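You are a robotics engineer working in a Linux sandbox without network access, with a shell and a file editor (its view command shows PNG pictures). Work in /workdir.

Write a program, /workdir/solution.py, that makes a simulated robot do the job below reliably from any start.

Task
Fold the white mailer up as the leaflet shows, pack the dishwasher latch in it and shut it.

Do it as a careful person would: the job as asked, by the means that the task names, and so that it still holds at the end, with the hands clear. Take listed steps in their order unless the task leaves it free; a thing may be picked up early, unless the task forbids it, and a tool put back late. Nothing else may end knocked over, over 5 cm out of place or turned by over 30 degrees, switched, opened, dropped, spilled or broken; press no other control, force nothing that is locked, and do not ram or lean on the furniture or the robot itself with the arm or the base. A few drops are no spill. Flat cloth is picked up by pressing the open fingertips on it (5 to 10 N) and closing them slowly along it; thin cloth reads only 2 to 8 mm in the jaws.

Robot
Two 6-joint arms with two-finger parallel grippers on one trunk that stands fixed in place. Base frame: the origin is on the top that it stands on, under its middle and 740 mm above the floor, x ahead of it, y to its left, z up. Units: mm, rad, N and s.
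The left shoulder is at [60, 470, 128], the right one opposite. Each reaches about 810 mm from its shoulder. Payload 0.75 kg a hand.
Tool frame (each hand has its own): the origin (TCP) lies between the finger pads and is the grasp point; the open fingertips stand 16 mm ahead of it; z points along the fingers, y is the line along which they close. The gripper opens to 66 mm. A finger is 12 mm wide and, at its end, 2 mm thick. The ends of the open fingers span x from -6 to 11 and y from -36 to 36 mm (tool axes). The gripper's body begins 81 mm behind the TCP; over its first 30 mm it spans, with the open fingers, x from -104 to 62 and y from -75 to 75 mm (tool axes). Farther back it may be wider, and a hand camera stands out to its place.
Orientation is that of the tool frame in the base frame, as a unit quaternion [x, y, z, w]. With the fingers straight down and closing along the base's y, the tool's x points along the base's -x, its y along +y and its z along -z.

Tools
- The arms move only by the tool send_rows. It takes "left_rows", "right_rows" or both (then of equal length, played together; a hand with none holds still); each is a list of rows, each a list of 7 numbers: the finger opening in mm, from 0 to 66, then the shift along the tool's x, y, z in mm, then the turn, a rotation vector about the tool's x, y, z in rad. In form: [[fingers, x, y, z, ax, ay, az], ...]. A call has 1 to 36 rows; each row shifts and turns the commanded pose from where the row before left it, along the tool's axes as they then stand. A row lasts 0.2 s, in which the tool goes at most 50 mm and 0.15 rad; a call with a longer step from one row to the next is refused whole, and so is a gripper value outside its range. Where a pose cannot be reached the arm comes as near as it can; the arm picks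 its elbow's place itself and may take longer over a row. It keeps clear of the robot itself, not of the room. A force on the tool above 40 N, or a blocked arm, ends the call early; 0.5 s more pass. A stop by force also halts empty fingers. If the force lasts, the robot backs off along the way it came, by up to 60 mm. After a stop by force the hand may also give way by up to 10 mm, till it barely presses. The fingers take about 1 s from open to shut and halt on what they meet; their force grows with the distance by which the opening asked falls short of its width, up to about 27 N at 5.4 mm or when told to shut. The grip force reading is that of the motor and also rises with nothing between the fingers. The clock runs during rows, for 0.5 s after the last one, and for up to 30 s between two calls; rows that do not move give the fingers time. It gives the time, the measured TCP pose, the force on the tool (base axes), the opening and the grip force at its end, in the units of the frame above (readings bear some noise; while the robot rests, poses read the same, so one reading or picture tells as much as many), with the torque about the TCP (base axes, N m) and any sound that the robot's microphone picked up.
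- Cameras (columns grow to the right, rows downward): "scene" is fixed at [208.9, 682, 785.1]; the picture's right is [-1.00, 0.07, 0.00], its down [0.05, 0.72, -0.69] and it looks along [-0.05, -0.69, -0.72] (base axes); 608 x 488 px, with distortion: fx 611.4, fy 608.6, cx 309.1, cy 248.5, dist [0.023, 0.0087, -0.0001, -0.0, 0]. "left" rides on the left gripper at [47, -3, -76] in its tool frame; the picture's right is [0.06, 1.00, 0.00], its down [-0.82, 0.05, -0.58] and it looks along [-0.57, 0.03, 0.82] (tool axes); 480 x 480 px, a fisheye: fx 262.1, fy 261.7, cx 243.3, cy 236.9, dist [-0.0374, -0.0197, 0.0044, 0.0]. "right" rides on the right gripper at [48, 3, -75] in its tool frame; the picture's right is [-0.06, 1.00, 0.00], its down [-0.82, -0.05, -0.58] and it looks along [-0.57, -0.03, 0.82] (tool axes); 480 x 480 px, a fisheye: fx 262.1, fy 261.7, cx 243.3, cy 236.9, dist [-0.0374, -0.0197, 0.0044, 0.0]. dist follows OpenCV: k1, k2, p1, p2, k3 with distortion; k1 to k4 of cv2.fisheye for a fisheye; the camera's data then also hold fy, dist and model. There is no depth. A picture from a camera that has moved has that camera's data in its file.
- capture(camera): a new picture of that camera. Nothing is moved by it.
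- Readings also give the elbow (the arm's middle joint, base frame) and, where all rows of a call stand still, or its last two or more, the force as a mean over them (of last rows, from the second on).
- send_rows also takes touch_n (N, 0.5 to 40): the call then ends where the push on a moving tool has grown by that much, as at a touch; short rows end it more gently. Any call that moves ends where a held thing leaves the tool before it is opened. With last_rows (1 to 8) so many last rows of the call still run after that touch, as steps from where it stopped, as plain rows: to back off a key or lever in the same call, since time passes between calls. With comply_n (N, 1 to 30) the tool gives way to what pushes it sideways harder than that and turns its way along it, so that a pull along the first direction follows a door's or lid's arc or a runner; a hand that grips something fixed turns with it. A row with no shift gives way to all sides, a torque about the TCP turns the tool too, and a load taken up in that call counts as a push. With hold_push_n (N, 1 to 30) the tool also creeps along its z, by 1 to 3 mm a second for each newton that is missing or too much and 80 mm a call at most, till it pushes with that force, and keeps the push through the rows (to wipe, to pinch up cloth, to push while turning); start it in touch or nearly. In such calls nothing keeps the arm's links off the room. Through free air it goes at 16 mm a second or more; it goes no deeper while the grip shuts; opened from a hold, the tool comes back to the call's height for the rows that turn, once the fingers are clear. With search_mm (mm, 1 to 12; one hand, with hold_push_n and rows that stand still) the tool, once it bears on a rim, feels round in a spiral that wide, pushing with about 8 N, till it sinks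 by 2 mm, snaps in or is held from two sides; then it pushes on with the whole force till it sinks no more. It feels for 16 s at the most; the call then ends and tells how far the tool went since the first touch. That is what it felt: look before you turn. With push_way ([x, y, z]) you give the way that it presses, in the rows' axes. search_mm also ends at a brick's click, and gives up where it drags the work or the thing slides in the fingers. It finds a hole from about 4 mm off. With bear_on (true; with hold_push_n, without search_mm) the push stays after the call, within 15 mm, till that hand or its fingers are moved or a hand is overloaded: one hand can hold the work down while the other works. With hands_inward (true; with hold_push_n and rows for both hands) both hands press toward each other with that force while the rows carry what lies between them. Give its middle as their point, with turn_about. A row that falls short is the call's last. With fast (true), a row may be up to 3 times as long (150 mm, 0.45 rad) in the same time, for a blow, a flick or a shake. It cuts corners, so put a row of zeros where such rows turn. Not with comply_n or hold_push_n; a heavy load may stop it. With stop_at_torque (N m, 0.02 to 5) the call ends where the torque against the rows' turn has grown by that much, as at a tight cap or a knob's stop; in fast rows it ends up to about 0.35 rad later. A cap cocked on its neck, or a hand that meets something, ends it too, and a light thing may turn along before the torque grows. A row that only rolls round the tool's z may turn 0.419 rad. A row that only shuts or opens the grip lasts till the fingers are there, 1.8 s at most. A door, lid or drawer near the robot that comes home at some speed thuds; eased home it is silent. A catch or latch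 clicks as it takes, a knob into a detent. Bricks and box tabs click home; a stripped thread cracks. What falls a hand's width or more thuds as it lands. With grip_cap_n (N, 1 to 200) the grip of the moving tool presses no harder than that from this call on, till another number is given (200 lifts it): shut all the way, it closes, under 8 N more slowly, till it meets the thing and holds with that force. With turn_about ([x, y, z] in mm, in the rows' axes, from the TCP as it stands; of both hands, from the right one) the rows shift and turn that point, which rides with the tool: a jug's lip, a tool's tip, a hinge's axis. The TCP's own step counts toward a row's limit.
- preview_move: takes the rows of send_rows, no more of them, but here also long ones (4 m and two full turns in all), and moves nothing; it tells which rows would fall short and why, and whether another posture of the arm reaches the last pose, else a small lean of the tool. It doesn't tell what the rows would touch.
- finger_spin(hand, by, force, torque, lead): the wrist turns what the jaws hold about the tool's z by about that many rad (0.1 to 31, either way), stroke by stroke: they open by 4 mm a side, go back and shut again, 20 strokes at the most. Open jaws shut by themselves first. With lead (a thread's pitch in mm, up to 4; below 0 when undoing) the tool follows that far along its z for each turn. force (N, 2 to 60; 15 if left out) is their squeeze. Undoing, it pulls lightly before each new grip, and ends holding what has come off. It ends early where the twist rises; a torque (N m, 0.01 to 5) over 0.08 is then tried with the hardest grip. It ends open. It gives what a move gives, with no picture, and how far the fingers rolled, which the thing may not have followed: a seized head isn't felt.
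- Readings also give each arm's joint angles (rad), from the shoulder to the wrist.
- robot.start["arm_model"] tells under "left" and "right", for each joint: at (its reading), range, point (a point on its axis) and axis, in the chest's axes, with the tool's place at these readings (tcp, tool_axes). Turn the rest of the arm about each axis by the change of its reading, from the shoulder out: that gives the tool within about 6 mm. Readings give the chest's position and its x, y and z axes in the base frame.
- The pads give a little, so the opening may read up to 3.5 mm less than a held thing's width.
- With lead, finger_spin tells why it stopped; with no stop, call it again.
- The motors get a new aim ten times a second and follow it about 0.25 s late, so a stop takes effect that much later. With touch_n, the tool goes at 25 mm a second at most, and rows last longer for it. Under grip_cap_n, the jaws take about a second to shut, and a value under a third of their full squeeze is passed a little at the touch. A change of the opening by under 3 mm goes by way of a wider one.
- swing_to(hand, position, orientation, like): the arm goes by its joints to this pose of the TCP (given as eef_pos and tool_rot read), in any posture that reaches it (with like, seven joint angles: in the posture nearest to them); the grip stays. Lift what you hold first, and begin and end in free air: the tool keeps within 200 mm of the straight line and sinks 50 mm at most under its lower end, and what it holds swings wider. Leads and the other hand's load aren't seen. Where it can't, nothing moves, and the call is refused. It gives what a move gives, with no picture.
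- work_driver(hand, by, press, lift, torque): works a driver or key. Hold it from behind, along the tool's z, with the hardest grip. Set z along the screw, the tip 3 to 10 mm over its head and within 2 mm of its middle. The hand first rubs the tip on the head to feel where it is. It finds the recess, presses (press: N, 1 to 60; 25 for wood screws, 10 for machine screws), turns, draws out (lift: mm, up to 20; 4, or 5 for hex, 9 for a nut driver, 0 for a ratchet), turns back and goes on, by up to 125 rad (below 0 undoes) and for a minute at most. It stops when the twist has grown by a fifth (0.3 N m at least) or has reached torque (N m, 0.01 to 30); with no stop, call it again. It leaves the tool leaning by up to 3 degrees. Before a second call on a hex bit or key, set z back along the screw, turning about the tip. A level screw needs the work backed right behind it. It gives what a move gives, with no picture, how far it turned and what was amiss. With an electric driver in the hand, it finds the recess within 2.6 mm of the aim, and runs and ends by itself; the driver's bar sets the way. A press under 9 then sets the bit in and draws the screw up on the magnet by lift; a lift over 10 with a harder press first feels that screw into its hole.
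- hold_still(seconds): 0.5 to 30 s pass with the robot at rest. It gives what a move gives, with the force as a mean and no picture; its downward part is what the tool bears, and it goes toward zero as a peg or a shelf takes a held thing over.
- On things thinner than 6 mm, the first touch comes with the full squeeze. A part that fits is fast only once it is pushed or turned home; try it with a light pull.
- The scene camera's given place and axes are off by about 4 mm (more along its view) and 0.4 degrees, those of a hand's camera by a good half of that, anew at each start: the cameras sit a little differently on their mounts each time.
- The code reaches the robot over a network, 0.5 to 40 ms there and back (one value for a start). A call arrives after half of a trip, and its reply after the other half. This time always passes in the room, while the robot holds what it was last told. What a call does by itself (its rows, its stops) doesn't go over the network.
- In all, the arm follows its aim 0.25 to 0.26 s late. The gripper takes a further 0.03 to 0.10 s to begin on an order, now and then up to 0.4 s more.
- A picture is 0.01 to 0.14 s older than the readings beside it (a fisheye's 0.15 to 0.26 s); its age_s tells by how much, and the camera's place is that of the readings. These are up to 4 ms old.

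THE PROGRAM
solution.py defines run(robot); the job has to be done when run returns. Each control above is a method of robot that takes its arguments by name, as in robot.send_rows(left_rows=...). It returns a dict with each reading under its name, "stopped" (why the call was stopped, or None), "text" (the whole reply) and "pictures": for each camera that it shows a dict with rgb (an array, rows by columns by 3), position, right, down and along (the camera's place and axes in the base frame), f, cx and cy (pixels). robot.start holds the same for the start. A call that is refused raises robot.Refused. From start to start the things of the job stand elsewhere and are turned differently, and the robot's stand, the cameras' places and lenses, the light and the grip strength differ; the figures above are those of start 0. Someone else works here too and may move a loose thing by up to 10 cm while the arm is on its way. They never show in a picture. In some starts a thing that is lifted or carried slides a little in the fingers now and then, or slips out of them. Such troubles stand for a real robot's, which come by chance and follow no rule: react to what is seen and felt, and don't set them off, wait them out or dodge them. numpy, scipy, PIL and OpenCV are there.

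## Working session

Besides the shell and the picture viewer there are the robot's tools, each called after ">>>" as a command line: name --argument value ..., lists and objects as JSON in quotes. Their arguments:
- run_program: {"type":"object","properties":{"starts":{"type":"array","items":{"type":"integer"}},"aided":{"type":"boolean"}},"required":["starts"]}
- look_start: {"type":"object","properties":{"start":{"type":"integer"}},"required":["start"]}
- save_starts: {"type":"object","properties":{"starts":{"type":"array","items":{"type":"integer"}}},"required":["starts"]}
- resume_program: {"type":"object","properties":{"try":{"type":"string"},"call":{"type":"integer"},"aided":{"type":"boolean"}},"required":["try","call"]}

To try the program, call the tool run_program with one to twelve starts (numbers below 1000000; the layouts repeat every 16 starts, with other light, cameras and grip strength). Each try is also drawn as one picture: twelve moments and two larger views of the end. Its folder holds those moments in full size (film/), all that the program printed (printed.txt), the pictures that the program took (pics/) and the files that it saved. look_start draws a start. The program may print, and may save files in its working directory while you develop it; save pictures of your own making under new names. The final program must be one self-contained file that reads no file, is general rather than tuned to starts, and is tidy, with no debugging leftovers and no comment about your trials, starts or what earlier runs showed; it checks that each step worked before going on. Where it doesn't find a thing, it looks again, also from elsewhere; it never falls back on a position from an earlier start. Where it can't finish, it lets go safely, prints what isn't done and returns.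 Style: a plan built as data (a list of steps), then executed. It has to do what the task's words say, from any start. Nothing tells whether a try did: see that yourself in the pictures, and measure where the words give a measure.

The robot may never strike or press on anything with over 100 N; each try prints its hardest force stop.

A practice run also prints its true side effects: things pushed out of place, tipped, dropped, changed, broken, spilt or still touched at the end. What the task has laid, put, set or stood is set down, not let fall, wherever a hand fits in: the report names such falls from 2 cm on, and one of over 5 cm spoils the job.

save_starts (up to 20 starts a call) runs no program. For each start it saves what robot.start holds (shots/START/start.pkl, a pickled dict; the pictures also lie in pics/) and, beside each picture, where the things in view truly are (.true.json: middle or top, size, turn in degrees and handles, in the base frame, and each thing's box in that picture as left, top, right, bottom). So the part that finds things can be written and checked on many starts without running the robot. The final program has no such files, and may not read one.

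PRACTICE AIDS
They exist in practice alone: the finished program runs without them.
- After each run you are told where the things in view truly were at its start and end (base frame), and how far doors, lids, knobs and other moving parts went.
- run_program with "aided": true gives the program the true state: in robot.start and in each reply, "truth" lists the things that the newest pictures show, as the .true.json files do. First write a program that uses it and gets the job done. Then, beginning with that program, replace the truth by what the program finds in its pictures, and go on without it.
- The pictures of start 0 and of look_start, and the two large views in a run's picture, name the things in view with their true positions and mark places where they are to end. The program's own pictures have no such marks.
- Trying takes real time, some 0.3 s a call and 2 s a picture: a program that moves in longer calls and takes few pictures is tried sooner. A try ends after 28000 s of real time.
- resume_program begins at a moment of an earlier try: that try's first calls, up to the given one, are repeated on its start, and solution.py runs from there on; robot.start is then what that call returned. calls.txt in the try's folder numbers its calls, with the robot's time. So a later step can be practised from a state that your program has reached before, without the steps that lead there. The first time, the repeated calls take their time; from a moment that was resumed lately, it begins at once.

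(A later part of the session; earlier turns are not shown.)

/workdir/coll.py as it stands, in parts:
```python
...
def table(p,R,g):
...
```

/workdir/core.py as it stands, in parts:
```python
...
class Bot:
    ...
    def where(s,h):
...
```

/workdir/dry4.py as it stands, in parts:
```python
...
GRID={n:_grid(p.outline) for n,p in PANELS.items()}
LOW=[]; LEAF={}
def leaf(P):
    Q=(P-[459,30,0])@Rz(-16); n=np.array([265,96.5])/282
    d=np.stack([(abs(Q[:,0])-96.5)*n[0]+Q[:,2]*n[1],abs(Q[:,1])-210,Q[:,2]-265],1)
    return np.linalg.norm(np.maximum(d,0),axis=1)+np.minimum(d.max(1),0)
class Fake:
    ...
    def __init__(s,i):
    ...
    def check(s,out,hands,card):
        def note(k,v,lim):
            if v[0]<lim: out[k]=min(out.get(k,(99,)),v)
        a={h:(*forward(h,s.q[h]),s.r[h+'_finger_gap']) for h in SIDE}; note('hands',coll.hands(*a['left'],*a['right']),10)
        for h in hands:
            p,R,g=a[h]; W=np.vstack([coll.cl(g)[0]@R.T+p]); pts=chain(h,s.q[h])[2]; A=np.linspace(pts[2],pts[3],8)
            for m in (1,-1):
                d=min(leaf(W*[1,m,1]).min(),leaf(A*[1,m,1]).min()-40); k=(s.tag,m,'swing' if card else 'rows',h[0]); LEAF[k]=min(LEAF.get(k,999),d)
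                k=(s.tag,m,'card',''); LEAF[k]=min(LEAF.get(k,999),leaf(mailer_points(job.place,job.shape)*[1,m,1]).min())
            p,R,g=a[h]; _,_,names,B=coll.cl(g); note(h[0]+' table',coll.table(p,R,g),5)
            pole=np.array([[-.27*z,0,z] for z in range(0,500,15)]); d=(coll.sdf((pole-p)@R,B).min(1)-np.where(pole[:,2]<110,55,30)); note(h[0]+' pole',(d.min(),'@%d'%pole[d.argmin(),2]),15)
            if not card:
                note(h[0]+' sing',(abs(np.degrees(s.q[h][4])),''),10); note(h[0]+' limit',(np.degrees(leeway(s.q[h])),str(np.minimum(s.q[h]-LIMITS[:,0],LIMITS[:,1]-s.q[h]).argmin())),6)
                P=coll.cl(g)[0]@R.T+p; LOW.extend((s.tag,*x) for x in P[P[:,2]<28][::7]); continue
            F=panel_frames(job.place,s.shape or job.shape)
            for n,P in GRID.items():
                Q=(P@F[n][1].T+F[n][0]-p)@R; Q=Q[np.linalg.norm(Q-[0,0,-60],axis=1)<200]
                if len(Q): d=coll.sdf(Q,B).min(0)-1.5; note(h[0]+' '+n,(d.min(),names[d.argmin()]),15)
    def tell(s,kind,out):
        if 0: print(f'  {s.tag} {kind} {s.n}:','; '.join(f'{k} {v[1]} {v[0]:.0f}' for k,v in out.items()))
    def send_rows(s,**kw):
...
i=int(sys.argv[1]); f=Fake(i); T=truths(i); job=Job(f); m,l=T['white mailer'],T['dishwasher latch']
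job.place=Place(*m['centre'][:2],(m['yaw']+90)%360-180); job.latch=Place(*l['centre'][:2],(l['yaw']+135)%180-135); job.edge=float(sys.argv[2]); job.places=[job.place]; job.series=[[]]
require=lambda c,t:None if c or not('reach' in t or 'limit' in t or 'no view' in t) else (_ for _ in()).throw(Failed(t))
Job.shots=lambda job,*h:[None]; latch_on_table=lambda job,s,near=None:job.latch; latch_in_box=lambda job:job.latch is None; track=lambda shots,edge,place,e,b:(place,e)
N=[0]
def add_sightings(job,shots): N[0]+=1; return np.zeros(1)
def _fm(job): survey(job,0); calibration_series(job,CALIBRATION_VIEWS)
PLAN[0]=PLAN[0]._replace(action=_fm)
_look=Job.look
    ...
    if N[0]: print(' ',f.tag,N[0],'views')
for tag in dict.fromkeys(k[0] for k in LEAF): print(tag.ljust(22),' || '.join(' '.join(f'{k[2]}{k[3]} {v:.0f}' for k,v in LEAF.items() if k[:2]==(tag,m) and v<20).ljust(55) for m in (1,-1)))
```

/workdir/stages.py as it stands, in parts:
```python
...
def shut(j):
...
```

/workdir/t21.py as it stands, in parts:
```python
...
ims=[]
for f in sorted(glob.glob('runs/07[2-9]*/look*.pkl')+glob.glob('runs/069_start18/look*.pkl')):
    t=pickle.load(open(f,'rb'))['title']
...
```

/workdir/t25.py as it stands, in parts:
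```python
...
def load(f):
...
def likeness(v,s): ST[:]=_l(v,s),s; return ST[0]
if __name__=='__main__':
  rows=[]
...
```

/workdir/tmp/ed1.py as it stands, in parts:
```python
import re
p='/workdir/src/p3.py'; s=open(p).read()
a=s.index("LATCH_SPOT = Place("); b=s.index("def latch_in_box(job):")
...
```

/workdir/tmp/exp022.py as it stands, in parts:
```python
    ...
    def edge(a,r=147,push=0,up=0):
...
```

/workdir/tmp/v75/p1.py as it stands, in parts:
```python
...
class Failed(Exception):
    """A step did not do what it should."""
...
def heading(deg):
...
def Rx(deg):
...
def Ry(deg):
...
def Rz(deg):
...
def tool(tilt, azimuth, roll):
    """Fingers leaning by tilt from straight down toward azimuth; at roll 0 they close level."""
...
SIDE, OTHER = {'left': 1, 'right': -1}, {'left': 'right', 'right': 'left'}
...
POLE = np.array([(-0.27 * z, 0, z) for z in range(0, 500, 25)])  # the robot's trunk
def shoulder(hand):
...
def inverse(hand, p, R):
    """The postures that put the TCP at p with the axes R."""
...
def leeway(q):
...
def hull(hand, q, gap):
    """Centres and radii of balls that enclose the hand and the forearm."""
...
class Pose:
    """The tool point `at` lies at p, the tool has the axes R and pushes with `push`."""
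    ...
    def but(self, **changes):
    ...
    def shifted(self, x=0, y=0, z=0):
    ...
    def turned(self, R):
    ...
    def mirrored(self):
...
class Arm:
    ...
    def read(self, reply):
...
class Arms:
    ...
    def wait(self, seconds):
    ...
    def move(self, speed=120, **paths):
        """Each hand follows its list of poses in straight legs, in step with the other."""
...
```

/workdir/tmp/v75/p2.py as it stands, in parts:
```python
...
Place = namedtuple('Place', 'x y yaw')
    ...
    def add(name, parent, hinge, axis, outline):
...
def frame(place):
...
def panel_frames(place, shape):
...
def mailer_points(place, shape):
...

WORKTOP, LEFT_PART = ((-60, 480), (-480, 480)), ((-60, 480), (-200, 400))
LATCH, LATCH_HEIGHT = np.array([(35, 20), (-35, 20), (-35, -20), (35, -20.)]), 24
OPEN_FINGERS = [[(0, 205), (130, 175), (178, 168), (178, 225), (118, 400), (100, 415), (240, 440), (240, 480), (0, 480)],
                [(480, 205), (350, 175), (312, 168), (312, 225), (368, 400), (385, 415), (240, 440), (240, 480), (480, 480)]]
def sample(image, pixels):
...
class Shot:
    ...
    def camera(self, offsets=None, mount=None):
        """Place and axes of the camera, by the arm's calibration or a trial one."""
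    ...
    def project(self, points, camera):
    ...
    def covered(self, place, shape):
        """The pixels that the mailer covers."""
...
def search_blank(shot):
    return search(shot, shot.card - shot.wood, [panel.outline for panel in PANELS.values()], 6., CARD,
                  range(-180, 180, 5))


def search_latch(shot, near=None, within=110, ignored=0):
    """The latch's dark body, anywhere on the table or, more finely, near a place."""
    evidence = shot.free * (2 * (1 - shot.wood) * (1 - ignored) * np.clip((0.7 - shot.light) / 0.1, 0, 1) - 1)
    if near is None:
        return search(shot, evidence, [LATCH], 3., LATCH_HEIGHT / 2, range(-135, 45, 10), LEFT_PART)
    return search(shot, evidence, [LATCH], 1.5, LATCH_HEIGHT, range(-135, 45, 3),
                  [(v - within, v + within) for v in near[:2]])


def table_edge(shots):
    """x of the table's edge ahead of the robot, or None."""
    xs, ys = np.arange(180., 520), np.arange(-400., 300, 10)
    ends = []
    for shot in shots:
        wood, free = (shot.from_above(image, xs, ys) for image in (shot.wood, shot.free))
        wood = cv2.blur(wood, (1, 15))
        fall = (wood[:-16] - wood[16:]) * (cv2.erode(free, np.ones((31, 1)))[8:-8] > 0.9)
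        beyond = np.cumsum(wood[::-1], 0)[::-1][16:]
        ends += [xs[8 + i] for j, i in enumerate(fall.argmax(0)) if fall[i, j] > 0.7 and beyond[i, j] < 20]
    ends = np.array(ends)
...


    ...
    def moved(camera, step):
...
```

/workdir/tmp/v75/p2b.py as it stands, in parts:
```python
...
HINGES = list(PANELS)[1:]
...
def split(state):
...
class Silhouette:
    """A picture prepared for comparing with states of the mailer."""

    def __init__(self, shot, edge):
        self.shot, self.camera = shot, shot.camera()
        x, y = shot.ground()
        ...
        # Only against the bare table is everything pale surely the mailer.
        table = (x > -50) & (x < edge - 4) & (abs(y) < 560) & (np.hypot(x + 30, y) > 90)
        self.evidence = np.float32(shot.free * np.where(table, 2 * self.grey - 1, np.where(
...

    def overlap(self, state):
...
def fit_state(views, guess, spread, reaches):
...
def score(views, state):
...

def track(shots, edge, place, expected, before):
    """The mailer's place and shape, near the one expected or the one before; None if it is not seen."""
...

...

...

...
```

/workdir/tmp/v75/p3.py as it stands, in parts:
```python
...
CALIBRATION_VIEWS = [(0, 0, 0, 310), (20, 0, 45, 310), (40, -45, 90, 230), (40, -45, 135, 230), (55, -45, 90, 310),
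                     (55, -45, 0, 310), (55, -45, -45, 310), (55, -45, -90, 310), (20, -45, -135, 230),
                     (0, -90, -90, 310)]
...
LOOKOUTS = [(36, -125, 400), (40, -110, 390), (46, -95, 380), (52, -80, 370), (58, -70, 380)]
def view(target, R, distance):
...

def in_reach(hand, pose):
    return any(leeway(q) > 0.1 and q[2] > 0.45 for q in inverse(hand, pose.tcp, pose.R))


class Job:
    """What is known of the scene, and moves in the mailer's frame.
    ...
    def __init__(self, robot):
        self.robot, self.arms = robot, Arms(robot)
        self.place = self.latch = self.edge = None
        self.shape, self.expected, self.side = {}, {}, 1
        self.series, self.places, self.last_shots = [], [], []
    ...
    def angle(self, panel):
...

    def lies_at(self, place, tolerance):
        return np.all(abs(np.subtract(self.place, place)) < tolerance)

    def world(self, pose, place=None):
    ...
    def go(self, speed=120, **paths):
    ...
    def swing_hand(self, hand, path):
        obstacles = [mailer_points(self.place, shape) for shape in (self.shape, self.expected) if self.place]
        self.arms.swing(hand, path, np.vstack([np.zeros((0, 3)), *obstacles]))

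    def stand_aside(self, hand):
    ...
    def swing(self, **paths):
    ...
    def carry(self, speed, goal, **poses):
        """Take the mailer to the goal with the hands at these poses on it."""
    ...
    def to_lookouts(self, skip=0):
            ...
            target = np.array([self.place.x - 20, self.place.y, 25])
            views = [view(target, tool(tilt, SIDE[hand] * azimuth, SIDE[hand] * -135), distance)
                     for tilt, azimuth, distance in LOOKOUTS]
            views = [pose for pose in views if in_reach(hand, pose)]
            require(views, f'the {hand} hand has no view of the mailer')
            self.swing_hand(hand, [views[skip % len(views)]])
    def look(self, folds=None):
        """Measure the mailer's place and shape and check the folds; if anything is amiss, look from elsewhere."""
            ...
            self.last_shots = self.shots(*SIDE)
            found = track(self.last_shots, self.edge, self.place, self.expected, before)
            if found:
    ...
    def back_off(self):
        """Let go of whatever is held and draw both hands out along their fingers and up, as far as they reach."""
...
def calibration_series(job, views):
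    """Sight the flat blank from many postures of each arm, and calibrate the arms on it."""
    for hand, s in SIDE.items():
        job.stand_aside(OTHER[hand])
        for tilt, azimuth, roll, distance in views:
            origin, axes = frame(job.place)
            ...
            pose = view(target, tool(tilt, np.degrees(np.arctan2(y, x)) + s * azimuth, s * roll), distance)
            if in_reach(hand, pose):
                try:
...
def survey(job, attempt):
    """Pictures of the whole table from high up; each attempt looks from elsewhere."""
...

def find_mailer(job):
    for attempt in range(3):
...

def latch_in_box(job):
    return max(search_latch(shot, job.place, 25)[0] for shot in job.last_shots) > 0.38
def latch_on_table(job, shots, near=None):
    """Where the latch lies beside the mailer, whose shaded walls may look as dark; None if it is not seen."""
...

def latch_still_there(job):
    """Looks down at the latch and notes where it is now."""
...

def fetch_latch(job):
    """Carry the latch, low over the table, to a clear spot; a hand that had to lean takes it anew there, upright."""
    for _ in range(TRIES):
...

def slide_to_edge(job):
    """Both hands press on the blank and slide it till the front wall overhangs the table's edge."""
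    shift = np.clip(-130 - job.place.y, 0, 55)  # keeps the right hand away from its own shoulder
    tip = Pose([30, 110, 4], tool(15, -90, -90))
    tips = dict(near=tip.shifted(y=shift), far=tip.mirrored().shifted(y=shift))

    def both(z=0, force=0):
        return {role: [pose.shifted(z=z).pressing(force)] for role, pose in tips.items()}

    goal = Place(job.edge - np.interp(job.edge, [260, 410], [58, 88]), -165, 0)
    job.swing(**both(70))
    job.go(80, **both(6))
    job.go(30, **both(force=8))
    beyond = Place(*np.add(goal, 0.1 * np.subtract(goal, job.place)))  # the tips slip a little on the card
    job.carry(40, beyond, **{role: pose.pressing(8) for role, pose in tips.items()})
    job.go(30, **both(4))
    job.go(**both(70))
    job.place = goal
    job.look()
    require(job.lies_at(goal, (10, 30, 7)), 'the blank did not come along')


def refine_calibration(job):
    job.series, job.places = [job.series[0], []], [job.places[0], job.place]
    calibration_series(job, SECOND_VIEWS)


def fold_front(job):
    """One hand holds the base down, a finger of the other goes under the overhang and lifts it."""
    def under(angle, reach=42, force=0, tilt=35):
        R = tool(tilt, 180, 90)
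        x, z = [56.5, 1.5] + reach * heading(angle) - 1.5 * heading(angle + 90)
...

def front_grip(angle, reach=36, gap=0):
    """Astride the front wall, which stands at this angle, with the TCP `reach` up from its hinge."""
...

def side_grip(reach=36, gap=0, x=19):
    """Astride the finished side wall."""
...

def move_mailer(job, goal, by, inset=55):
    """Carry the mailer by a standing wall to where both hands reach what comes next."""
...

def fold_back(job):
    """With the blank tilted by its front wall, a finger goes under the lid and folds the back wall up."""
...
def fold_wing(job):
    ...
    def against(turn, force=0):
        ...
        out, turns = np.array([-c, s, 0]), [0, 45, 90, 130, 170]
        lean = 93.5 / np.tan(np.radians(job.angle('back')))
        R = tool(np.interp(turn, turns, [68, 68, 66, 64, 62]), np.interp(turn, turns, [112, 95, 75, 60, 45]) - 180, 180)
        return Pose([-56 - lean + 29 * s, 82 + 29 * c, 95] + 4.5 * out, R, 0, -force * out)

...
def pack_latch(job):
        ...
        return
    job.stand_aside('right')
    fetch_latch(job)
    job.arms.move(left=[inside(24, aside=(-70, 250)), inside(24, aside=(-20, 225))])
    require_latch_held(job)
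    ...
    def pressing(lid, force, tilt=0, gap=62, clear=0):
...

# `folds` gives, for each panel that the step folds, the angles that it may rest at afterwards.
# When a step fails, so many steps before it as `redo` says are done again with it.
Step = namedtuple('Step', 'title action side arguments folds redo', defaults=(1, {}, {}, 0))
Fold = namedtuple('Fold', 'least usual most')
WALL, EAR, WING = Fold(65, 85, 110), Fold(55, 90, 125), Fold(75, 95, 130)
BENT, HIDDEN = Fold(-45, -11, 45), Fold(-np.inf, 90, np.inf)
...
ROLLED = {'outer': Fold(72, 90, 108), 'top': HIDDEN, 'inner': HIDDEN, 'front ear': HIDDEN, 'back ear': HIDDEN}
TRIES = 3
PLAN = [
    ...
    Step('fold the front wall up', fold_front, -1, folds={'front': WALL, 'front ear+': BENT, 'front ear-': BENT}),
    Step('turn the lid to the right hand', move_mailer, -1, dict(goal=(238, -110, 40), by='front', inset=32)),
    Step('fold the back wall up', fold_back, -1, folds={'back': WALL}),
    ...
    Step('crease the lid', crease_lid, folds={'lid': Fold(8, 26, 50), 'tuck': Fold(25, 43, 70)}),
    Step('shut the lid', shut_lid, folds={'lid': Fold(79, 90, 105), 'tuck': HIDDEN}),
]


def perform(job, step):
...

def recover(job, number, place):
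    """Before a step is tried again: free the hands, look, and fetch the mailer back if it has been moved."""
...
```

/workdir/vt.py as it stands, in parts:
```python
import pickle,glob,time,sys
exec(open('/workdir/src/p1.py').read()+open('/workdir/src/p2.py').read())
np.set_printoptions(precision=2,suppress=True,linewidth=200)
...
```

View /workdir/tmp/a.png

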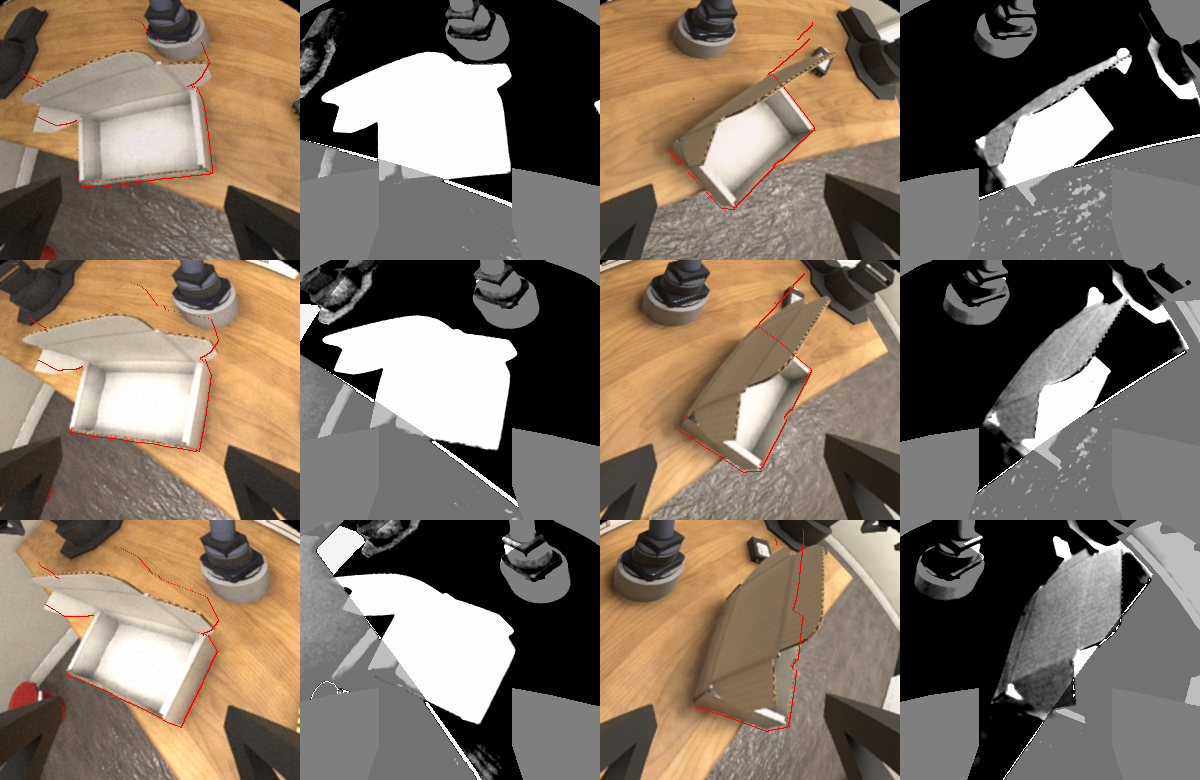

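```bash
cd /workdir; sed -n 30,39p src/p2.py; for d in runs/074_start{49,53,54,61,76}; do echo $d; awk '/^-- (17|19) /{p=1} /^-- (18|20) /{p=0} p' $d/log.txt | grep -E 'go|--' | sed -E 's/ (FE|BE|O|T|I)[-+][-0-9]+//g' | cut -c1-110 | sed -n '1p;4,7p;9p;12,15p'; done
cat > t26.py <<'E'
from t25 import *
import glob
for d in sorted(glob.glob('runs/074*')):
    L=[(f,pickle.load(open(f,'rb'))) for f in sorted(glob.glob(d+'/look*.pkl'))]
    for f,r in L:
        if 'wing' in r['title']:
            k=[x[0] for x in L].index(f); tp,ts=L[k-1][1]['true']; ep,es=r['place'],r['guesses'][1]
            def hinge(pl,sh): o,R=panel_frames(pl,sh)['lid']; return o+R@[-150,0,1.5]
            e=Rz(ep[2]).T@(hinge(tp,ts)-np.array([*ep[:2],0])); a=-56-93.5/np.tan(np.radians(es['back']))
            print(d[-2:],r['title'][9:14],'est B%.0f L%.0f true B%.0f L%.0f'%(es['back'],es['lid'],ts['back'],ts['lid']),'true ahead of assumed %.1f, y %.1f'%(e[0]-a,e[1]),'-> W',r['true'][1]['wing-' if 'right' in r['title'] else 'wing+'],'L',r['true'][1]['lid'])
E
python3 t26.py
```

```text
    for s, side in ((1, '+'), (-1, '-')):
        for name, parent, hinge, outline in (
                ('front ear', 'front', 90, ear),
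                ('back ear', 'back', 90, [(-x, y) for x, y in ear[::-1]]),
                ('outer', 'base', 93.4, [(-57, 93.4), (57, 93.4), (57, 144.4), (-57, 144.4)]),
                ('top', 'outer' + side, 144.4, [(-54, 144.4), (54, 144.4), (54, 151.1), (-54, 151.1)]),
                ('inner', 'top' + side, 151.1, tabs + [(-x, y) for x, y in tabs[::-1]]),
                ('wing', 'lid', 82, [(-209.5, 82), (-109.5, 82), (-112, 90), (-118, 98), (-129, 107.5),
                                     (-156, 123), (-196, 123)])):
            add(name + side, parent, (0, s * hinge), (s, 0), [(x, s * y) for x, y in outline][::s])
runs/074_start49
-- 17 fold the right wing in, after call 415 
     go 422 n(-1 -0 1)g0.0 (228 1 25) F86 B86 W-6 W+7
     go 423 n(2 4 1)g0.0 (228 1 25) F86 B92 W-155 L-4 W+7
     go 425 n(-2 1 0)g0.0 (227 1 25) F86 B91 W-94 W+7
     go 426 f(1 2 1)g0.0 (226 3 25) F86 B91 W-94 W+7
     go 453 f(-0 -1 -2)g0.0 (204 -38 -24) F86 B91 W-94 W+7
     go 459 n(-0 3 1)g0.0 (204 -38 -25) F86 B92 W-94 L-3 W+157
     go 461 n(-1 -2 1)g0.0 (204 -38 -24) F86 B91 W-94 W+94
     go 462 f(-0 -0 0)g0.0 (204 -39 -24) F86 B91 W-94 W+94
runs/074_start53
-- 17 fold the right wing in, after call 406 
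     go 414 n(-3 -1 -0)g0.0 (221 4 25) F87 B88 W-6 W+6
     go 415 n(0 4 0)g0.0 (221 4 25) F87 B92 L-4 W-161 W+6
     go 417 n(-2 1 -1)g0.0 (221 5 25) F87 B91 W-97 W+6
     go 418 f(-1 1 0)g0.0 (220 6 25) F87 B91 W-97 W+6
     go 446 f(1 1 -1)g0.0 (192 -34 -25) F87 B91 W-97 W+6
     go 452 n(0 4 -0)g0.0 (192 -34 -25) F87 B92 L-4 W-97 W+159
     go 454 n(-1 1 -0)g0.0 (192 -34 -25) F87 B91 W-97 W+95
     go 455 f(2 -0 -1)g0.0 (191 -36 -25) F87 B91 W-97 W+95
runs/074_start54
-- 17 fold the right wing in, after call 420 
     go 427 n(-2 1 -1)g0.0 (218 2 25) F88 B87 W-6
     go 428 n(2 5 -1)g0.0 (218 3 25) F88 B91 W-158 L-4
     go 430 n(-0 0 1)g0.0 (218 3 25) F88 B91 W-96
     go 431 f(0 -1 -1)g0.0 (217 4 25) F88 B91 W-96
     go 458 f(-0 1 2)g0.0 (192 -33 -25) F88 B91 W-96
     go 464 n(1 4 0)g0.0 (192 -33 -25) F88 B92 W-95 L-3 W+153
     go 466 n(-1 1 -2)g0.0 (192 -34 -25) F88 B91 W-95 W+92
     go 467 f(-1 -1 -1)g0.0 (190 -35 -25) F88 B91 W-95 W+92
runs/074_start61
-- 17 fold the right wing in, after call 413 
     go 420 n(-2 -1 -1)g0.0 (222 3 25) F85 B87 W-7
     go 421 n(1 5 1)g0.0 (222 3 25) F85 B92 W-158 L-4
     go 423 n(-1 -0 0)g0.0 (221 4 25) F85 B91 W-96
     go 424 f(-2 1 -1)g0.0 (221 5 25) F85 B91 W-96
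     go 451 f(0 -2 -1)g0.0 (194 -34 -25) F85 B91 W-96
     go 457 n(1 3 0)g0.0 (194 -34 -25) F85 B92 W-96 W+154
     go 459 n(1 2 -0)g0.0 (193 -34 -25) F85 B91 W-96 W+92
     go 460 f(-0 -0 -0)g0.0 (193 -35 -25) F85 B91 W-95 W+92
runs/074_start76
-- 17 fold the right wing in, after call 415 
     go 423 n(-0 -0 -0)g0.0 (212 3 25) F88 B87 W-6 W+4
     go 424 n(1 4 0)g0.0 (212 3 25) F88 B92 W-158 L-4 W+4
     go 426 n(-1 -0 -0)g0.0 (212 4 25) F88 B91 W-95 W+4
     go 427 f(0 0 0)g0.0 (211 5 25) F88 B91 W-95 W+4
     go 455 f(0 -1 -0)g0.0 (193 -33 -24) F88 B91 W-95 W+4
     go 461 n(1 3 1)g0.0 (193 -33 -24) F88 B92 W-95 L-3 W+152
     go 463 n(-1 -1 -0)g0.0 (193 -34 -24) F88 B91 W-95 W+92
     go 464 f(-0 0 -1)g0.0 (192 -35 -24) F88 B91 W-95 W+92
49 right est B87 L-2 true B86 L0 true ahead of assumed 4.3, y -1.1 -> W 94.0 L -1.3
49 left  est B91 L-0 true B91 L-1 true ahead of assumed 3.5, y 3.2 -> W 93.9 L -1.4
53 right est B88 L0 true B88 L1 true ahead of assumed -1.3, y -0.8 -> W 96.9 L -1.2
53 left  est B90 L0 true B91 L-1 true ahead of assumed -0.6, y -0.2 -> W 95.4 L -1.4
54 right est B88 L-1 true B87 L1 true ahead of assumed -3.8, y 1.7 -> W 95.5 L -1.3
54 left  est B91 L-2 true B91 L-1 true ahead of assumed -4.6, y -0.8 -> W 91.7 L -1.2
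56 right est B88 L-2 true B87 L0 true ahead of assumed -7.9, y 1.8 -> W 92.9 L -1.3
56 left  est B92 L-3 true B91 L-1 true ahead of assumed -7.3, y -3.4 -> W 91.6 L -1.3
58 right est B87 L0 true B87 L1 true ahead of assumed 2.2, y -0.3 -> W 95.4 L -1.4
58 left  est B90 L0 true B91 L-1 true ahead of assumed 1.4, y -0.2 -> W 94.1 L -1.3
61 right est B88 L-2 true B87 L0 true ahead of assumed -3.1, y 0.4 -> W 95.5 L -1.4
61 left  est B92 L-2 true B91 L-1 true ahead of assumed -4.2, y -0.1 -> W 92.4 L -1.3
64 right est B89 L-3 true B87 L1 true ahead of assumed -7.0, y 4.2 -> W 95.9 L -1.3
64 left  est B92 L-3 true B91 L-1 true ahead of assumed -8.6, y 1.5 -> W 92.2 L -1.4
66 right est B87 L0 true B88 L0 true ahead of assumed 4.5, y -2.5 -> W 96.9 L -1.4
66 left  est B90 L-0 true B91 L-1 true ahead of assumed 3.8, y 0.7 -> W 93.6 L -1.3
67 right est B88 L-1 true B87 L1 true ahead of assumed 4.1, y -5.8 -> W 97.4 L 2.0
67 left  est B91 L0 true B90 L2 true ahead of assumed 6.5, y 0.2 -> W 96.4 L 2.0
71 right est B88 L-1 true B87 L0 true ahead of assumed -1.5, y 1.8 -> W 96.3 L -1.4
71 left  est B91 L-1 true B91 L-1 true ahead of assumed -3.4, y 0.9 -> W 93.7 L -1.2
76 right est B89 L-2 true B87 L1 true ahead of assumed -3.9, y 2.4 -> W 94.7 L -1.3
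76 left  est B91 L-2 true B91 L-1 true ahead of assumed -5.0, y -0.0 -> W 91.8 L -1.3
78 right est B89 L-2 true B88 L0 true ahead of assumed -5.2, y 1.2 -> W 97.3 L -1.4
78 left  est B92 L-3 true B91 L-1 true ahead of assumed -7.2, y -0.9 -> W 91.6 L -1.3
```

```bash
cd /workdir; cat > tmp/ed2.py <<'E'
def edit(p,pairs):
    s=open(p).read()
    for a,b in pairs:
        if isinstance(a,tuple):
            i=s.index(a[0]); j=s.index(a[1],i) if a[1] else len(s); s=s[:i]+b+s[j:]
        else:
            assert s.count(a)==1,(s.count(a),a); s=s.replace(a,b)
    open(p,'w').write(s)
if __name__=='__main__':
  edit('/workdir/src/p2b.py',[
("    def __init__(self, shot, edge):","    def __init__(self, shot, far_edge):"),
("(x < edge - 4)","(x < far_edge - 4)"),
(("def track(",None),'''def track(shots, far_edge, place, expected, before):
    """The mailer's place and shape, near the one expected or the one before; None if it is not seen."""
    views = [Silhouette(shot, far_edge) for shot in shots]
    expected, before = (np.array([*place, *(shape.get(name, 0) for name in HINGES)]) for shape in (expected, before))
    folding = abs(expected - before) > 0.01

    def settle(starts, loose):
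        spread = np.where(loose, 25, np.where(abs(before) > 15, 6, 2.5))
        spread[:3] = 20, 20, 10
        guesses = [np.r_[start, (before + (expected - before) * share)[3:]]
                   for start in starts for share in ((1, 0.5, 0) if folding.any() else (1,))]
        state = max((fit_state(views, guess, spread, (12, 8, 5, 3, 2)) for guess in guesses),
                    key=lambda s: score(views, s))
        for i in np.flatnonzero(loose):
            trials = [np.r_[state[:i], angle, state[i + 1:]] for angle in (state[i], *range(0, 141, 7))]
            state = max(trials, key=lambda trial: score(views, trial) - 0.35 * abs(trial[i] - expected[i]))
        return fit_state(views, np.where(loose, state, np.r_[state[:3], before[3:]]), spread, (4, 3, 2, 2))

    state = settle([place], folding)
    if likeness(views, state) < 0.88:  # the mailer has been moved, or its lid bent
        shifts = np.mgrid[-150:151:20, -150:151:20, -20:21:20].reshape(3, -1).T
        starts = sorted(place + shifts, key=lambda start: -sum(v.overlap(np.r_[start, expected[3:]]) for v in views))
        loose = folding | np.r_[[False] * 3, np.array(HINGES) == 'lid']
        state = max(state, settle([state[:3], *starts[:3]], loose), key=lambda s: score(views, s))
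    return split(state) if likeness(views, state) > 0.78 else None
''')])
  edit('/workdir/src/p2.py',[
("WORKTOP, LEFT_PART = ((-60, 480), (-480, 480)), ((-60, 480), (-200, 400))","WORKTOP, BETWEEN_ARMS = ((-60, 480), (-480, 480)), ((-60, 480), (-320, 400))"),
("range(-135, 45, 10), LEFT_PART)","range(-135, 45, 10), BETWEEN_ARMS)"),
("range(-180, 180, 5))","range(-90, 270, 5))"),
('''def table_edge(shots):
    """x of the table's edge ahead of the robot, or None."""
    xs, ys = np.arange(180., 520), np.arange(-400., 300, 10)
''','''def leaflet_face(y, height):
    """A point on the printed face of the leaflet's stand, in its own frame; below height 0, on the table before it."""
    return [-LEAFLET_DEPTH * (1 - height / LEAFLET_HEIGHT) if height > 0 else height - LEAFLET_DEPTH, y, max(height, 0)]


def leaflet_points(place):
    origin, axes = frame(place)
    face = [leaflet_face(y, height) for y in np.linspace(-1, 1, 15) * LEAFLET_WIDTH
            for height in np.linspace(0, LEAFLET_HEIGHT, 10)]
    return face @ axes.T + origin


def search_leaflet(shots, hidden, margin):
    """The leaflet's stand, where its foot and lower corners have paper within and table without; or None."""
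    sides = [[leaflet_face(y, inward) for y in range(-200, 201, 50)]
             + [leaflet_face(s * (LEAFLET_WIDTH - inward), height) for s in (1, -1) for height in (15, 30, 45)]
             for inward in (margin, -margin)]
    origins = np.pad(np.mgrid[350:650:margin, -300:300:margin].reshape(2, -1).T, ((0, 0), (0, 1)))[:, None]
    yaws = np.arange(-40, 41, margin / 3)
    shares = np.zeros((len(yaws), len(origins)))
    for share, yaw in zip(shares, yaws):
        within, without = (origins + side @ Rz(yaw).T for side in sides)
        share[:] = np.max([sample(shot.card * (1 - mask), shot.project(within, shot.camera()))
                           * sample(shot.wood, shot.project(without, shot.camera()))
                           for shot, mask in zip(shots, hidden)], 0).mean(1)
    i, j = np.nonzero(shares > shares.max() - 0.03)
    return Place(*origins[j, 0, :2].mean(0), yaws[i].mean()) if shares.max() > 0.6 else None


def table_edge(shots, near):
    """x of the table's far edge, or of the near one behind the shoulders; None if it is not seen."""
    xs, ys = -np.arange(30., 220) if near else np.arange(180., 520), np.arange(-400., 300, 10)
'''),
("OPEN_FINGERS = [[","LEAFLET_DEPTH, LEAFLET_WIDTH, LEAFLET_HEIGHT = 96.5, 210, 265  # depth and width from its middle\nOPEN_FINGERS = [["),
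])
  edit('/workdir/src/p3.py',[
("""        self.place = self.latch = self.edge = None
""","""        self.place = self.latch = self.leaflet = self.leaflet_home = None
        self.edge = self.edge_x = None  # the table's edge at which the front wall is folded: 'far' or 'near'
"""),
("""    def lies_at(self, place, tolerance):
""","""    def far_edge(self):
        return self.edge_x if self.edge == 'far' else self.leaflet.x - LEAFLET_DEPTH - 30

    def lies_at(self, place, tolerance):
"""),
("""        self.arms.swing(hand, path, np.vstack([np.zeros((0, 3)), *obstacles]))
""","""        obstacles += [leaflet_points(self.leaflet)] if self.leaflet else []
        self.arms.swing(hand, path, np.vstack([np.zeros((0, 3)), *obstacles]))

    def in_reach(self, hand, pose):
        postures = [q for q in inverse(hand, pose.tcp, pose.R) if leeway(q) > 0.1 and q[2] > 0.45]
        if postures and self.leaflet:
            centres, radii = hull(hand, postures[0], OPEN)
            return (cdist(centres, leaflet_points(self.leaflet)).min(1) - radii).min() > 35
        return bool(postures)
"""),
('''def in_reach(hand, pose):
    return any(leeway(q) > 0.1 and q[2] > 0.45 for q in inverse(hand, pose.tcp, pose.R))


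''',''),
("""            views = [view(target, tool(tilt, SIDE[hand] * azimuth, SIDE[hand] * -135), distance)
                     for tilt, azimuth, distance in LOOKOUTS]
            views = [pose for pose in views if in_reach(hand, pose)]
""","""            turn = -35 * (self.place.x < 60)  # between the shoulders the mailer is seen more from the front
            views = [view(target, tool(tilt, SIDE[hand] * (azimuth + turn), SIDE[hand] * -135), distance)
                     for tilt, azimuth, distance in LOOKOUTS]
            views = [pose for pose in views if self.in_reach(hand, pose)]
"""),
("track(self.last_shots, self.edge,","track(self.last_shots, self.far_edge(),"),
("            if in_reach(hand, pose):","            if job.in_reach(hand, pose):"),
("""    for hand, s in SIDE.items():
        job.swing_hand(hand, [Pose([x, y * s, 310], tool(tilt, 0, 0), OPEN)])
""","""    for hand in sorted(SIDE, key=lambda hand: job.arms.arm[hand].pose.p[1] * SIDE[hand]):
        job.swing_hand(hand, [Pose([x, y * SIDE[hand], 310], tool(tilt, 0, 0), OPEN)])
"""),
(("def find_mailer(job):","def latch_in_box(job):"),'''def find_leaflet(job, margin=6):
    shots = []
    for attempt in range(3):
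        shots += survey(job, attempt)
        seen = search_leaflet(shots, [shot.covered(job.place, job.shape) for shot in shots], margin)
        if seen:
            job.leaflet = seen
            return
    raise Failed('the leaflet is not seen')


def find_mailer(job):
    for attempt in range(3):
        shots = survey(job, attempt)
        share, job.place = max(map(search_blank, shots))
        if share > 0.4:
            break
    require(share > 0.4, 'the blank is not seen')
    job.series, job.places = [[]], [job.place]
    add_sightings(job, shots)
    job.edge = 'near' if job.place.yaw > 90 else 'far'  # the blank's front wall faces the edge
    if job.edge == 'near':
        find_leaflet(job, margin=15)
    calibration_series(job, CALIBRATION_VIEWS)
    shots += [sighting.shot for sighting in job.series[0][-2:]]
    for attempt in range(1, 4):
        job.edge_x = table_edge(shots, job.edge == 'near')
        if job.edge_x:
            break
        shots += survey(job, attempt)
    require(job.edge_x, 'no edge of the table is in reach')
    job.latch = max(map(search_latch, shots))[1]


LATCH_SPOT, BETWEEN_HANDS = Place(70, 245, -45), Place(310, 0, 0)
UPRIGHT = (0, 0)
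LEANS = [UPRIGHT] + [(along, across) for along in (30, -30) for across in (0, 13, -13)]


def over_latch(place, z, gap, lean=UPRIGHT):
    """Astride the latch, leaning along it and across it."""
    along, across = lean
    R = Rz(place.yaw) @ Ry(along) @ Rx(across) @ tool(0, 0, 0)
    return Pose([place.x, place.y, z + abs(across) / 4], R, gap)


def latch_grip(job, hand, goal):
    """Which way round and with what lean the hand takes the latch: upright, unless something is in its way."""
    posts = [(shoulder(hand) * [1, 1, share], 95) for share in (0, 0.5, 0.75, 1)]
    posts += [(point, 60 if point[2] < 110 else 35) for point in POLE]
    posts += [(point, 5) for point in mailer_points(job.place, job.shape)]
    centres, radii = map(np.array, zip(*posts))

    def crowding(grip):
        place, lean = grip
        total = 0.3 * abs(lean[0]) + 0.5 * abs(lean[1]) + 0.01 * abs(place.yaw - goal.yaw)
        for pose in (over_latch(at, z, OPEN, lean) for at, z in ((place, 9), (place, 110), (goal, 9))):
            q = max(inverse(hand, pose.tcp, pose.R), key=leeway, default=None)
            if q is None or leeway(q) < 0.05:
                return np.inf
            balls, sizes = hull(hand, q, OPEN)
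            total += np.maximum(0, sizes + 8 - (cdist(balls, centres) - radii).min(1)).sum()
        return total

    places = [job.latch._replace(yaw=job.latch.yaw + turn) for turn in (0, 180, -180)]
    return min(((place, lean) for place in places if -195 < place.yaw * SIDE[hand] < 55 for lean in LEANS), key=crowding)


'''),
(("def latch_still_there(job):","def slide_to_edge(job):"),'''def latch_still_there(job, hand):
    """Looks down at the latch and notes where it is now."""
    last, seen = job.latch, latch_on_table(job, job.shots(hand), job.latch)
    turn = seen and (seen.yaw - last.yaw + 90) % 180 - 90
    job.latch = seen and seen._replace(yaw=last.yaw + turn)
    return seen and np.hypot(seen.x - last.x, seen.y - last.y) < 15 and abs(turn) < 20


Errand = namedtuple('Errand', 'hand lean goal')


def hover_over_latch(job, spot):
    """Bring a hand close over the latch, wherever that now lies. The right hand can only pass it on to the left."""
    for attempt in range(8):
        if not job.latch:
            job.latch = latch_on_table(job, survey(job, attempt))
            continue
        hand, goal = ('left', spot) if job.latch.y > -40 else ('right', BETWEEN_HANDS)
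        job.latch, lean = latch_grip(job, hand, goal)
        job.stand_aside(OTHER[hand])
        job.swing_hand(hand, [over_latch(job.latch, z, OPEN, lean) for z in (110, 9)])
        if latch_still_there(job, hand):
            above = over_latch(job.latch, 110, OPEN, lean)
            job.arms.move(80, **{hand: [above.shifted(z=-65)]})
            if latch_still_there(job, hand):
                return Errand(hand, lean, goal)
            job.arms.move(**{hand: [above]})
    raise Failed('the latch is not seen')


def fetch_latch(job, spot=LATCH_SPOT):
    """Carry the latch, low over the table, to a clear spot, and end there with it in the upright left hand."""
    for _ in range(TRIES):
        hand, lean, goal = hover_over_latch(job, spot)
        job.arms.move(60, **{hand: [over_latch(job.latch, z, OPEN, lean) for z in (35, 9)]})
        job.arms.move(**{hand: [over_latch(job.latch, 9, 0, lean)]})
        for speed, place in ((60, job.latch), (80, goal)):
            job.arms.move(speed, **{hand: [over_latch(place, 22, 0, lean)]})
            require_latch_held(job, hand)
        if hand == 'left' and lean == UPRIGHT:
            return
        set_latch_down(job, goal, hand, lean)
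    raise Failed('the left hand cannot take the latch upright')


def set_latch_down(job, spot, hand='left', lean=UPRIGHT):
    job.arms.move(30, **{hand: [over_latch(spot, 9, 0, lean)]})
    require_latch_held(job, hand)
    job.latch = spot
    job.arms.move(80, **{hand: [over_latch(spot, z, OPEN, lean) for z in (9, 110)]})


def require_latch_held(job, hand='left'):
    require(33 < job.arms.arm[hand].gap < 45, 'the latch is not in the fingers')


# ---------------------------------------------------------------- the steps

def put_latch_aside(job, spot):
    """The hands work low over the table, so the latch has to lie out of their way."""
    if not (job.latch and abs(job.latch.x - spot.x) < 40 and abs(job.latch.y - spot.y) < 40):
        fetch_latch(job, spot)
        set_latch_down(job, spot)


def carry_leaflet(job, home):
    """Both hands take the leaflet's stand by the ends of its ridge, and carry it farther off or back home."""
    def follow(speed, *stages):
        job.arms.move(speed, **{hand: [holding(hand, *stage) for stage in stages] for hand in SIDE})

    def holding(hand, place, gap, out=0, up=0):
        origin, axes = frame(place)
        pose = Pose([0, LEAFLET_WIDTH - 12 + out, LEAFLET_HEIGHT - 22 + up], tool(85, -90, 0), gap, at=(0, 0, 0))
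        return (pose if hand == 'left' else pose.mirrored()).turned(axes).shifted(*origin)

    find_leaflet(job)
    start, job.leaflet_home = job.leaflet, job.leaflet_home or job.leaflet
    goal = job.leaflet_home if home else Place(max(start.x, 580), start.y, 0)
    for hand in SIDE:
        job.swing_hand(hand, [holding(hand, start, OPEN, 65), holding(hand, start, OPEN), holding(hand, goal, OPEN, 65)])
    follow(60, (start, OPEN))
    follow(60, (start, 0))
    require(all(6 < arm.gap < 45 for arm in job.arms.arm.values()), 'the leaflet is not in the fingers')
    follow(50, (start, 0, 0, 8), (goal, 0, 0, 8), (goal, 0, 0, -2))
    job.leaflet = goal
    follow(60, (goal, OPEN, 0, -2), (goal, OPEN, 65))
    find_leaflet(job)
    require(np.all(abs(np.subtract(job.leaflet, goal)) < (20, 25, 8)), 'the leaflet did not come along')


'''),
(("def slide_to_edge(job):","def refine_calibration(job):"),'''def slide_to_edge(job):
    """Both hands press on the blank and slide it till the front wall overhangs the table's edge."""
    def both(z=0, force=0):
        return {role: [pose.shifted(z=z).pressing(force)] for role, pose in tips.items()}

    if job.edge == 'far':
        shift = np.clip(-130 - job.place.y, 0, 55)  # keeps the right hand away from its own shoulder
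        tip = Pose([30, 110, 4], tool(15, -90, -90))
        tips = dict(near=tip.shifted(y=shift), far=tip.mirrored().shifted(y=shift))
        way = [Place(job.edge_x - np.interp(job.edge_x, [260, 410], [58, 88]), -165, 0)]
        tolerance = (10, 30, 7)
    else:  # between the trunk and the left shoulder
        tip = Pose([176, 95, 4], tool(18, -90, -90))
        tips = dict(near=tip.turned(Rz(180)), far=tip.mirrored().turned(Rz(180)))
        way = [job.place._replace(y=150), Place(job.edge_x + 60, 150, 180)]
        tolerance = (8, 12, 6)
    job.swing(**both(70))
    job.go(80, **both(6))
    job.go(30, **both(force=8))
    for goal in way:
        job.place, start = job.place, job.place
        beyond = Place(*np.add(goal, 0.1 * np.subtract(goal, start)))  # the tips slip a little on the card
        job.carry(40, beyond, **{role: pose.pressing(8) for role, pose in tips.items()})
    job.go(30, **both(4))
    job.go(**both(70))
    job.place = goal
    job.look()
    require(job.lies_at(goal, tolerance), 'the blank did not come along')


'''.replace("        job.place, start = job.place, job.place\n","").replace("np.subtract(goal, start)","np.subtract(goal, job.place)")),
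(("def front_grip(","def side_grip("),'''def front_grip(angle, reach=36, gap=0, y=22):
    """Astride the front wall, which stands at this angle, with the TCP `reach` up from its hinge."""
    x, z = [56.5, 1.5] + reach * heading(angle)
    return Pose([x, y, z], tool(90 - angle, 180, 90), gap, at=(0, 0, 0))


def turn_front_up(job):
    """At the near edge, which only one hand reaches, the jaws take the overhang and turn it up."""
    def grip(angle, reach=40, gap=0):
        return front_grip(angle, reach, gap, y=-50)

    start = job.angle('front')
    taking = grip(start, gap=40).but(R=grip(max(start, 25)).R)
    before = taking.shifted(*-50 * taking.R[:, 2])
    job.stand_aside('right')
    job.swing(near=[before.shifted(z=60), taking, *map(grip, (60, 100, 143))])
    job.go(60, near=[before, taking])
    job.go(40, near=[grip(max(start, 25))])
    job.go(60, near=[grip(angle).pressing(4) for angle in (*range(40, 140, 15), 143) if angle > start])
    job.arms.wait(25)
    job.go(60, near=[grip(angle) for angle in (130, 115, 100, 85)])
    job.go(near=[grip(85, gap=38), grip(85, 110, 38)])


'''),
(("def move_mailer(","def fold_back("),'''def move_mailer(job, goal, by, inset=55, via=(), grip_y=22):
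    """Carry the mailer by a standing wall to where both hands reach what comes next."""
    grip = side_grip if by == 'side' else lambda *a: front_grip(job.angle('front'), *a, y=grip_y)
    goal = Place(*goal)._replace(x=min(goal[0], job.far_edge() - inset))
    way = [Place(*place) for place in via if place[0] > job.place.x - 30 and place[2] < job.place.yaw + 10] + [goal]
    job.stand_aside(job.hand('far'))
    job.swing_hand(job.hand('near'), [job.world(grip(110, 38)), *(job.world(grip(), at) for at in (job.place, *way))])
    job.go(near=[grip(36, 38)])
    job.go(near=[grip()])
    job.go(40, near=[grip().shifted(z=8)])
    for place in way:
        job.carry(80, place, near=grip().shifted(z=8))
    job.go(30, near=[grip()])
    job.go(near=[grip(36, 38), grip(110, 38)])
    job.look()
    require(job.lies_at(goal, (15, 15, 7)), 'the mailer did not come along')


'''),
("""        lean = 93.5 / np.tan(np.radians(job.angle('back')))
""","""        back = np.interp(turn, [0, 45], [job.angle('back'), 91.5])  # the push takes the back wall to its stop
        hinge = -56 + np.radians(93.5 * (back - 90) + 43 * max(job.angle('lid'), 0))
"""),
("Pose([-56 - lean + 29 * s, 82 + 29 * c, 95]","Pose([hinge + 29 * s, 82 + 29 * c, 95]"),
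("""    job.stand_aside('right')
    fetch_latch(job)
""","""    fetch_latch(job)
"""),
(("# `folds` gives","Fold = namedtuple"),'''# `folds` gives, for each panel that the step folds, the angles that it may rest at afterwards.
# When a step fails, so many steps before it as `redo` says are done again with it.
# A step with an `edge` is done only where the blank faces that edge of the table.
Step = namedtuple('Step', 'title action side arguments folds redo edge', defaults=(1, {}, {}, 0, None))
'''),
(("TRIES = 3","    Step('turn the lid to"),'''FRONT = {'front': WALL, 'front ear+': BENT, 'front ear-': BENT}
TRIES = 3
SEARCH = [Step('find the mailer and the latch', find_mailer)]
PLAN = [
    Step('move the leaflet farther off', carry_leaflet, arguments=dict(home=False), edge='near'),
    Step('put the latch aside', put_latch_aside, arguments=dict(spot=LATCH_SPOT), edge='far'),
    Step('slide the blank to the edge of the table', slide_to_edge),
    Step('put the latch aside', put_latch_aside, arguments=dict(spot=Place(330, 380, -45)), edge='near'),
    Step('refine the calibration', refine_calibration, edge='far'),
    Step('fold the front wall up', fold_front, -1, folds=FRONT, edge='far'),
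    Step('fold the front wall up', turn_front_up, folds=FRONT, edge='near'),
    Step('bring the blank round', move_mailer, 1,
         dict(goal=(190, 20, 75), by='front', via=[(-25, 150, 148), (170, 140, 145)], grip_y=-45), edge='near'),
'''),
("""    Step('shut the lid', shut_lid, folds={'lid': Fold(79, 90, 105), 'tuck': HIDDEN}),
""","""    Step('shut the lid', shut_lid, folds={'lid': Fold(79, 90, 105), 'tuck': HIDDEN}),
    Step('put the leaflet back', carry_leaflet, arguments=dict(home=True), edge='near'),
"""),
(("def recover(",None),'''def recover(job, steps, place):
    """Before the last step is tried again: free the hands, look, and fetch the mailer back if it has been moved."""
    job.back_off()
    if job.edge_x:
        job.look()
        placings = [step for step in steps if step.action in (slide_to_edge, move_mailer)]
        if placings and placings[-1] is not steps[-1] and not job.lies_at(place, (15, 25, 10)):
            perform(job, placings[-1])
    for step in steps[-1 - steps[-1].redo:-1]:
        perform(job, step)


def carry_out(job, steps):
    """Do the steps in order; tells whether all were done."""
    for number, step in enumerate(steps):
        place = job.place
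        for attempt in range(TRIES):
            try:
                if attempt:
                    recover(job, steps[:number + 1], place)
                perform(job, step)
                break
            except Failed as trouble:
                print(f'Trying to {step.title}: {trouble}.')
        else:
            with suppress(Failed):
                job.back_off()
            print('Not done:', '; '.join(left.title for left in steps[number:]))
            return False
    return True


def run(robot):
    job = Job(robot)
    if carry_out(job, SEARCH) and carry_out(job, [step for step in PLAN if step.edge in (None, job.edge)]):
        print('The latch is packed and the mailer is shut.')
    else:
        print('The job is not finished.')
'''),
])
E
python3 tmp/ed2.py && python3 t25.py runs/075_start92/look{492,497,502,511}.pkl
python3 - <<'E'
import sys; sys.path.insert(0,'/workdir/tmp')
from ed2 import edit
for f in('dry2.py','dry4.py'):
  edit('/workdir/'+f,[("job.place=Place(*m['centre'][:2],(m['yaw']+90)%360-180)","job.place=Place(*m['centre'][:2],m['yaw']%360-90)"),
  ("job.edge=float(sys.argv[2]);","job.edge_x=float(sys.argv[2]); job.edge='near' if job.edge_x<0 else 'far'; job.leaflet=Place(459,30,-16) if job.edge_x<0 else None;"),
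  ("PLAN[0]=PLAN[0]._replace(action=_fm)","PLAN=[SEARCH[0]._replace(action=_fm)]+[s for s in PLAN if s.edge in(None,job.edge)]; search_leaflet=lambda *a:job.leaflet\nclass _S: covered=lambda *a:0"),
  ("Job.shots=lambda job,*h:[None]","Job.shots=lambda job,*h:[_S()]")])
edit('/workdir/dry4.py',[("Q=(P-[459,30,0])@Rz(-16)","Q=(P-[*job.leaflet[:2],0])@Rz(job.leaflet.yaw)"),("for m in (1,-1):\n                d=","for m in (1,):\n                d="),("        if 0: print","        if out and int(s.tag.split()[0]) in SHOW: print"),("LOW=[]; LEAF={}","LOW=[]; LEAF={}; SHOW=(0,1,2,3,4,5,6,21,24)"),("for m in (1,-1)))","for m in (1,)))")])
E
python3 dry4.py 4 -85 2>&1 | cut -c1-200
```

```text
75_start92/look492.pkl q0.87 [210.    5.7  24. ] {'back': 89, 'lid': 5, 'tuck': 2, 'wing-': 50, 'wing+': 1}
75_start92/look497.pkl q0.90 [209.2   5.   23.8] {'back': 91, 'lid': 7, 'tuck': 2, 'wing-': 45, 'wing+': 2}
75_start92/look502.pkl q0.81 [210.1   7.   23.2] {'back': 90, 'lid': 8, 'tuck': 2, 'wing-': 43, 'wing+': 1}
75_start92/look511.pkl q0.86 [209.8   5.3  23.4] {'back': 89, 'lid': 7, 'tuck': 2, 'wing-': 6, 'wing+': 1}
<string>:1207: RuntimeWarning: divide by zero encountered in scalar divide
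<string>:168: RuntimeWarning: invalid value encountered in matmul
<string>:172: RuntimeWarning: invalid value encountered in matmul
  0 _fm 14 views
  4 turn_front_up SWING l 71: l pole @255 -29
  4 turn_front_up rows 74: l table rail -33
  4 turn_front_up rows 75: l table rail -21
FAIL 6 move_mailer the right hand cannot reach
FAIL 7 fold_back the right hand cannot reach
FAIL 8 move_mailer the right hand cannot reach
FAIL 9 fold_ears the left hand cannot reach
FAIL 10 crease_side the right hand cannot reach
FAIL 11 roll_side_over the left wrist is at its limit
FAIL 14 fold_ears the right hand cannot reach
FAIL 18 fold_wing the right hand cannot reach
FAIL 20 fold_wing the left hand cannot reach
  21 pack_latch SWING r 246: r base finger-1_0 1
  21 pack_latch rows 259: l base finger1_0 2; l front finger1_7 2
FAIL 22 crease_lid the right hand cannot reach
0 _fm                  card 7                                                 
1 carry_leaflet        swingr 15 card 7 rowsl -8 rowsr -6                     
2 slide_to_edge                                                               
3 put_latch_aside                                                             
4 turn_front_up                                                               
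5 move_mailer                                                                 
6 move_mailer                                                                 
7 fold_back                                                                   
8 move_mailer                                                                 
9 fold_ears                                                                   
11 roll_side_over                                                             
12 lock_tabs                                                                  
13 move_mailer                                                                
14 fold_ears                                                                  
15 crease_side                                                                
16 roll_side_over                                                             
17 lock_tabs                                                                  
18 fold_wing                                                                  
19 move_mailer                                                                
20 fold_wing                                                                  
21 pack_latch                                                                 
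22 crease_lid                                                                 
23 shut_lid                                                                   
24 carry_leaflet       rowsl -8 rowsr -8                                      
```

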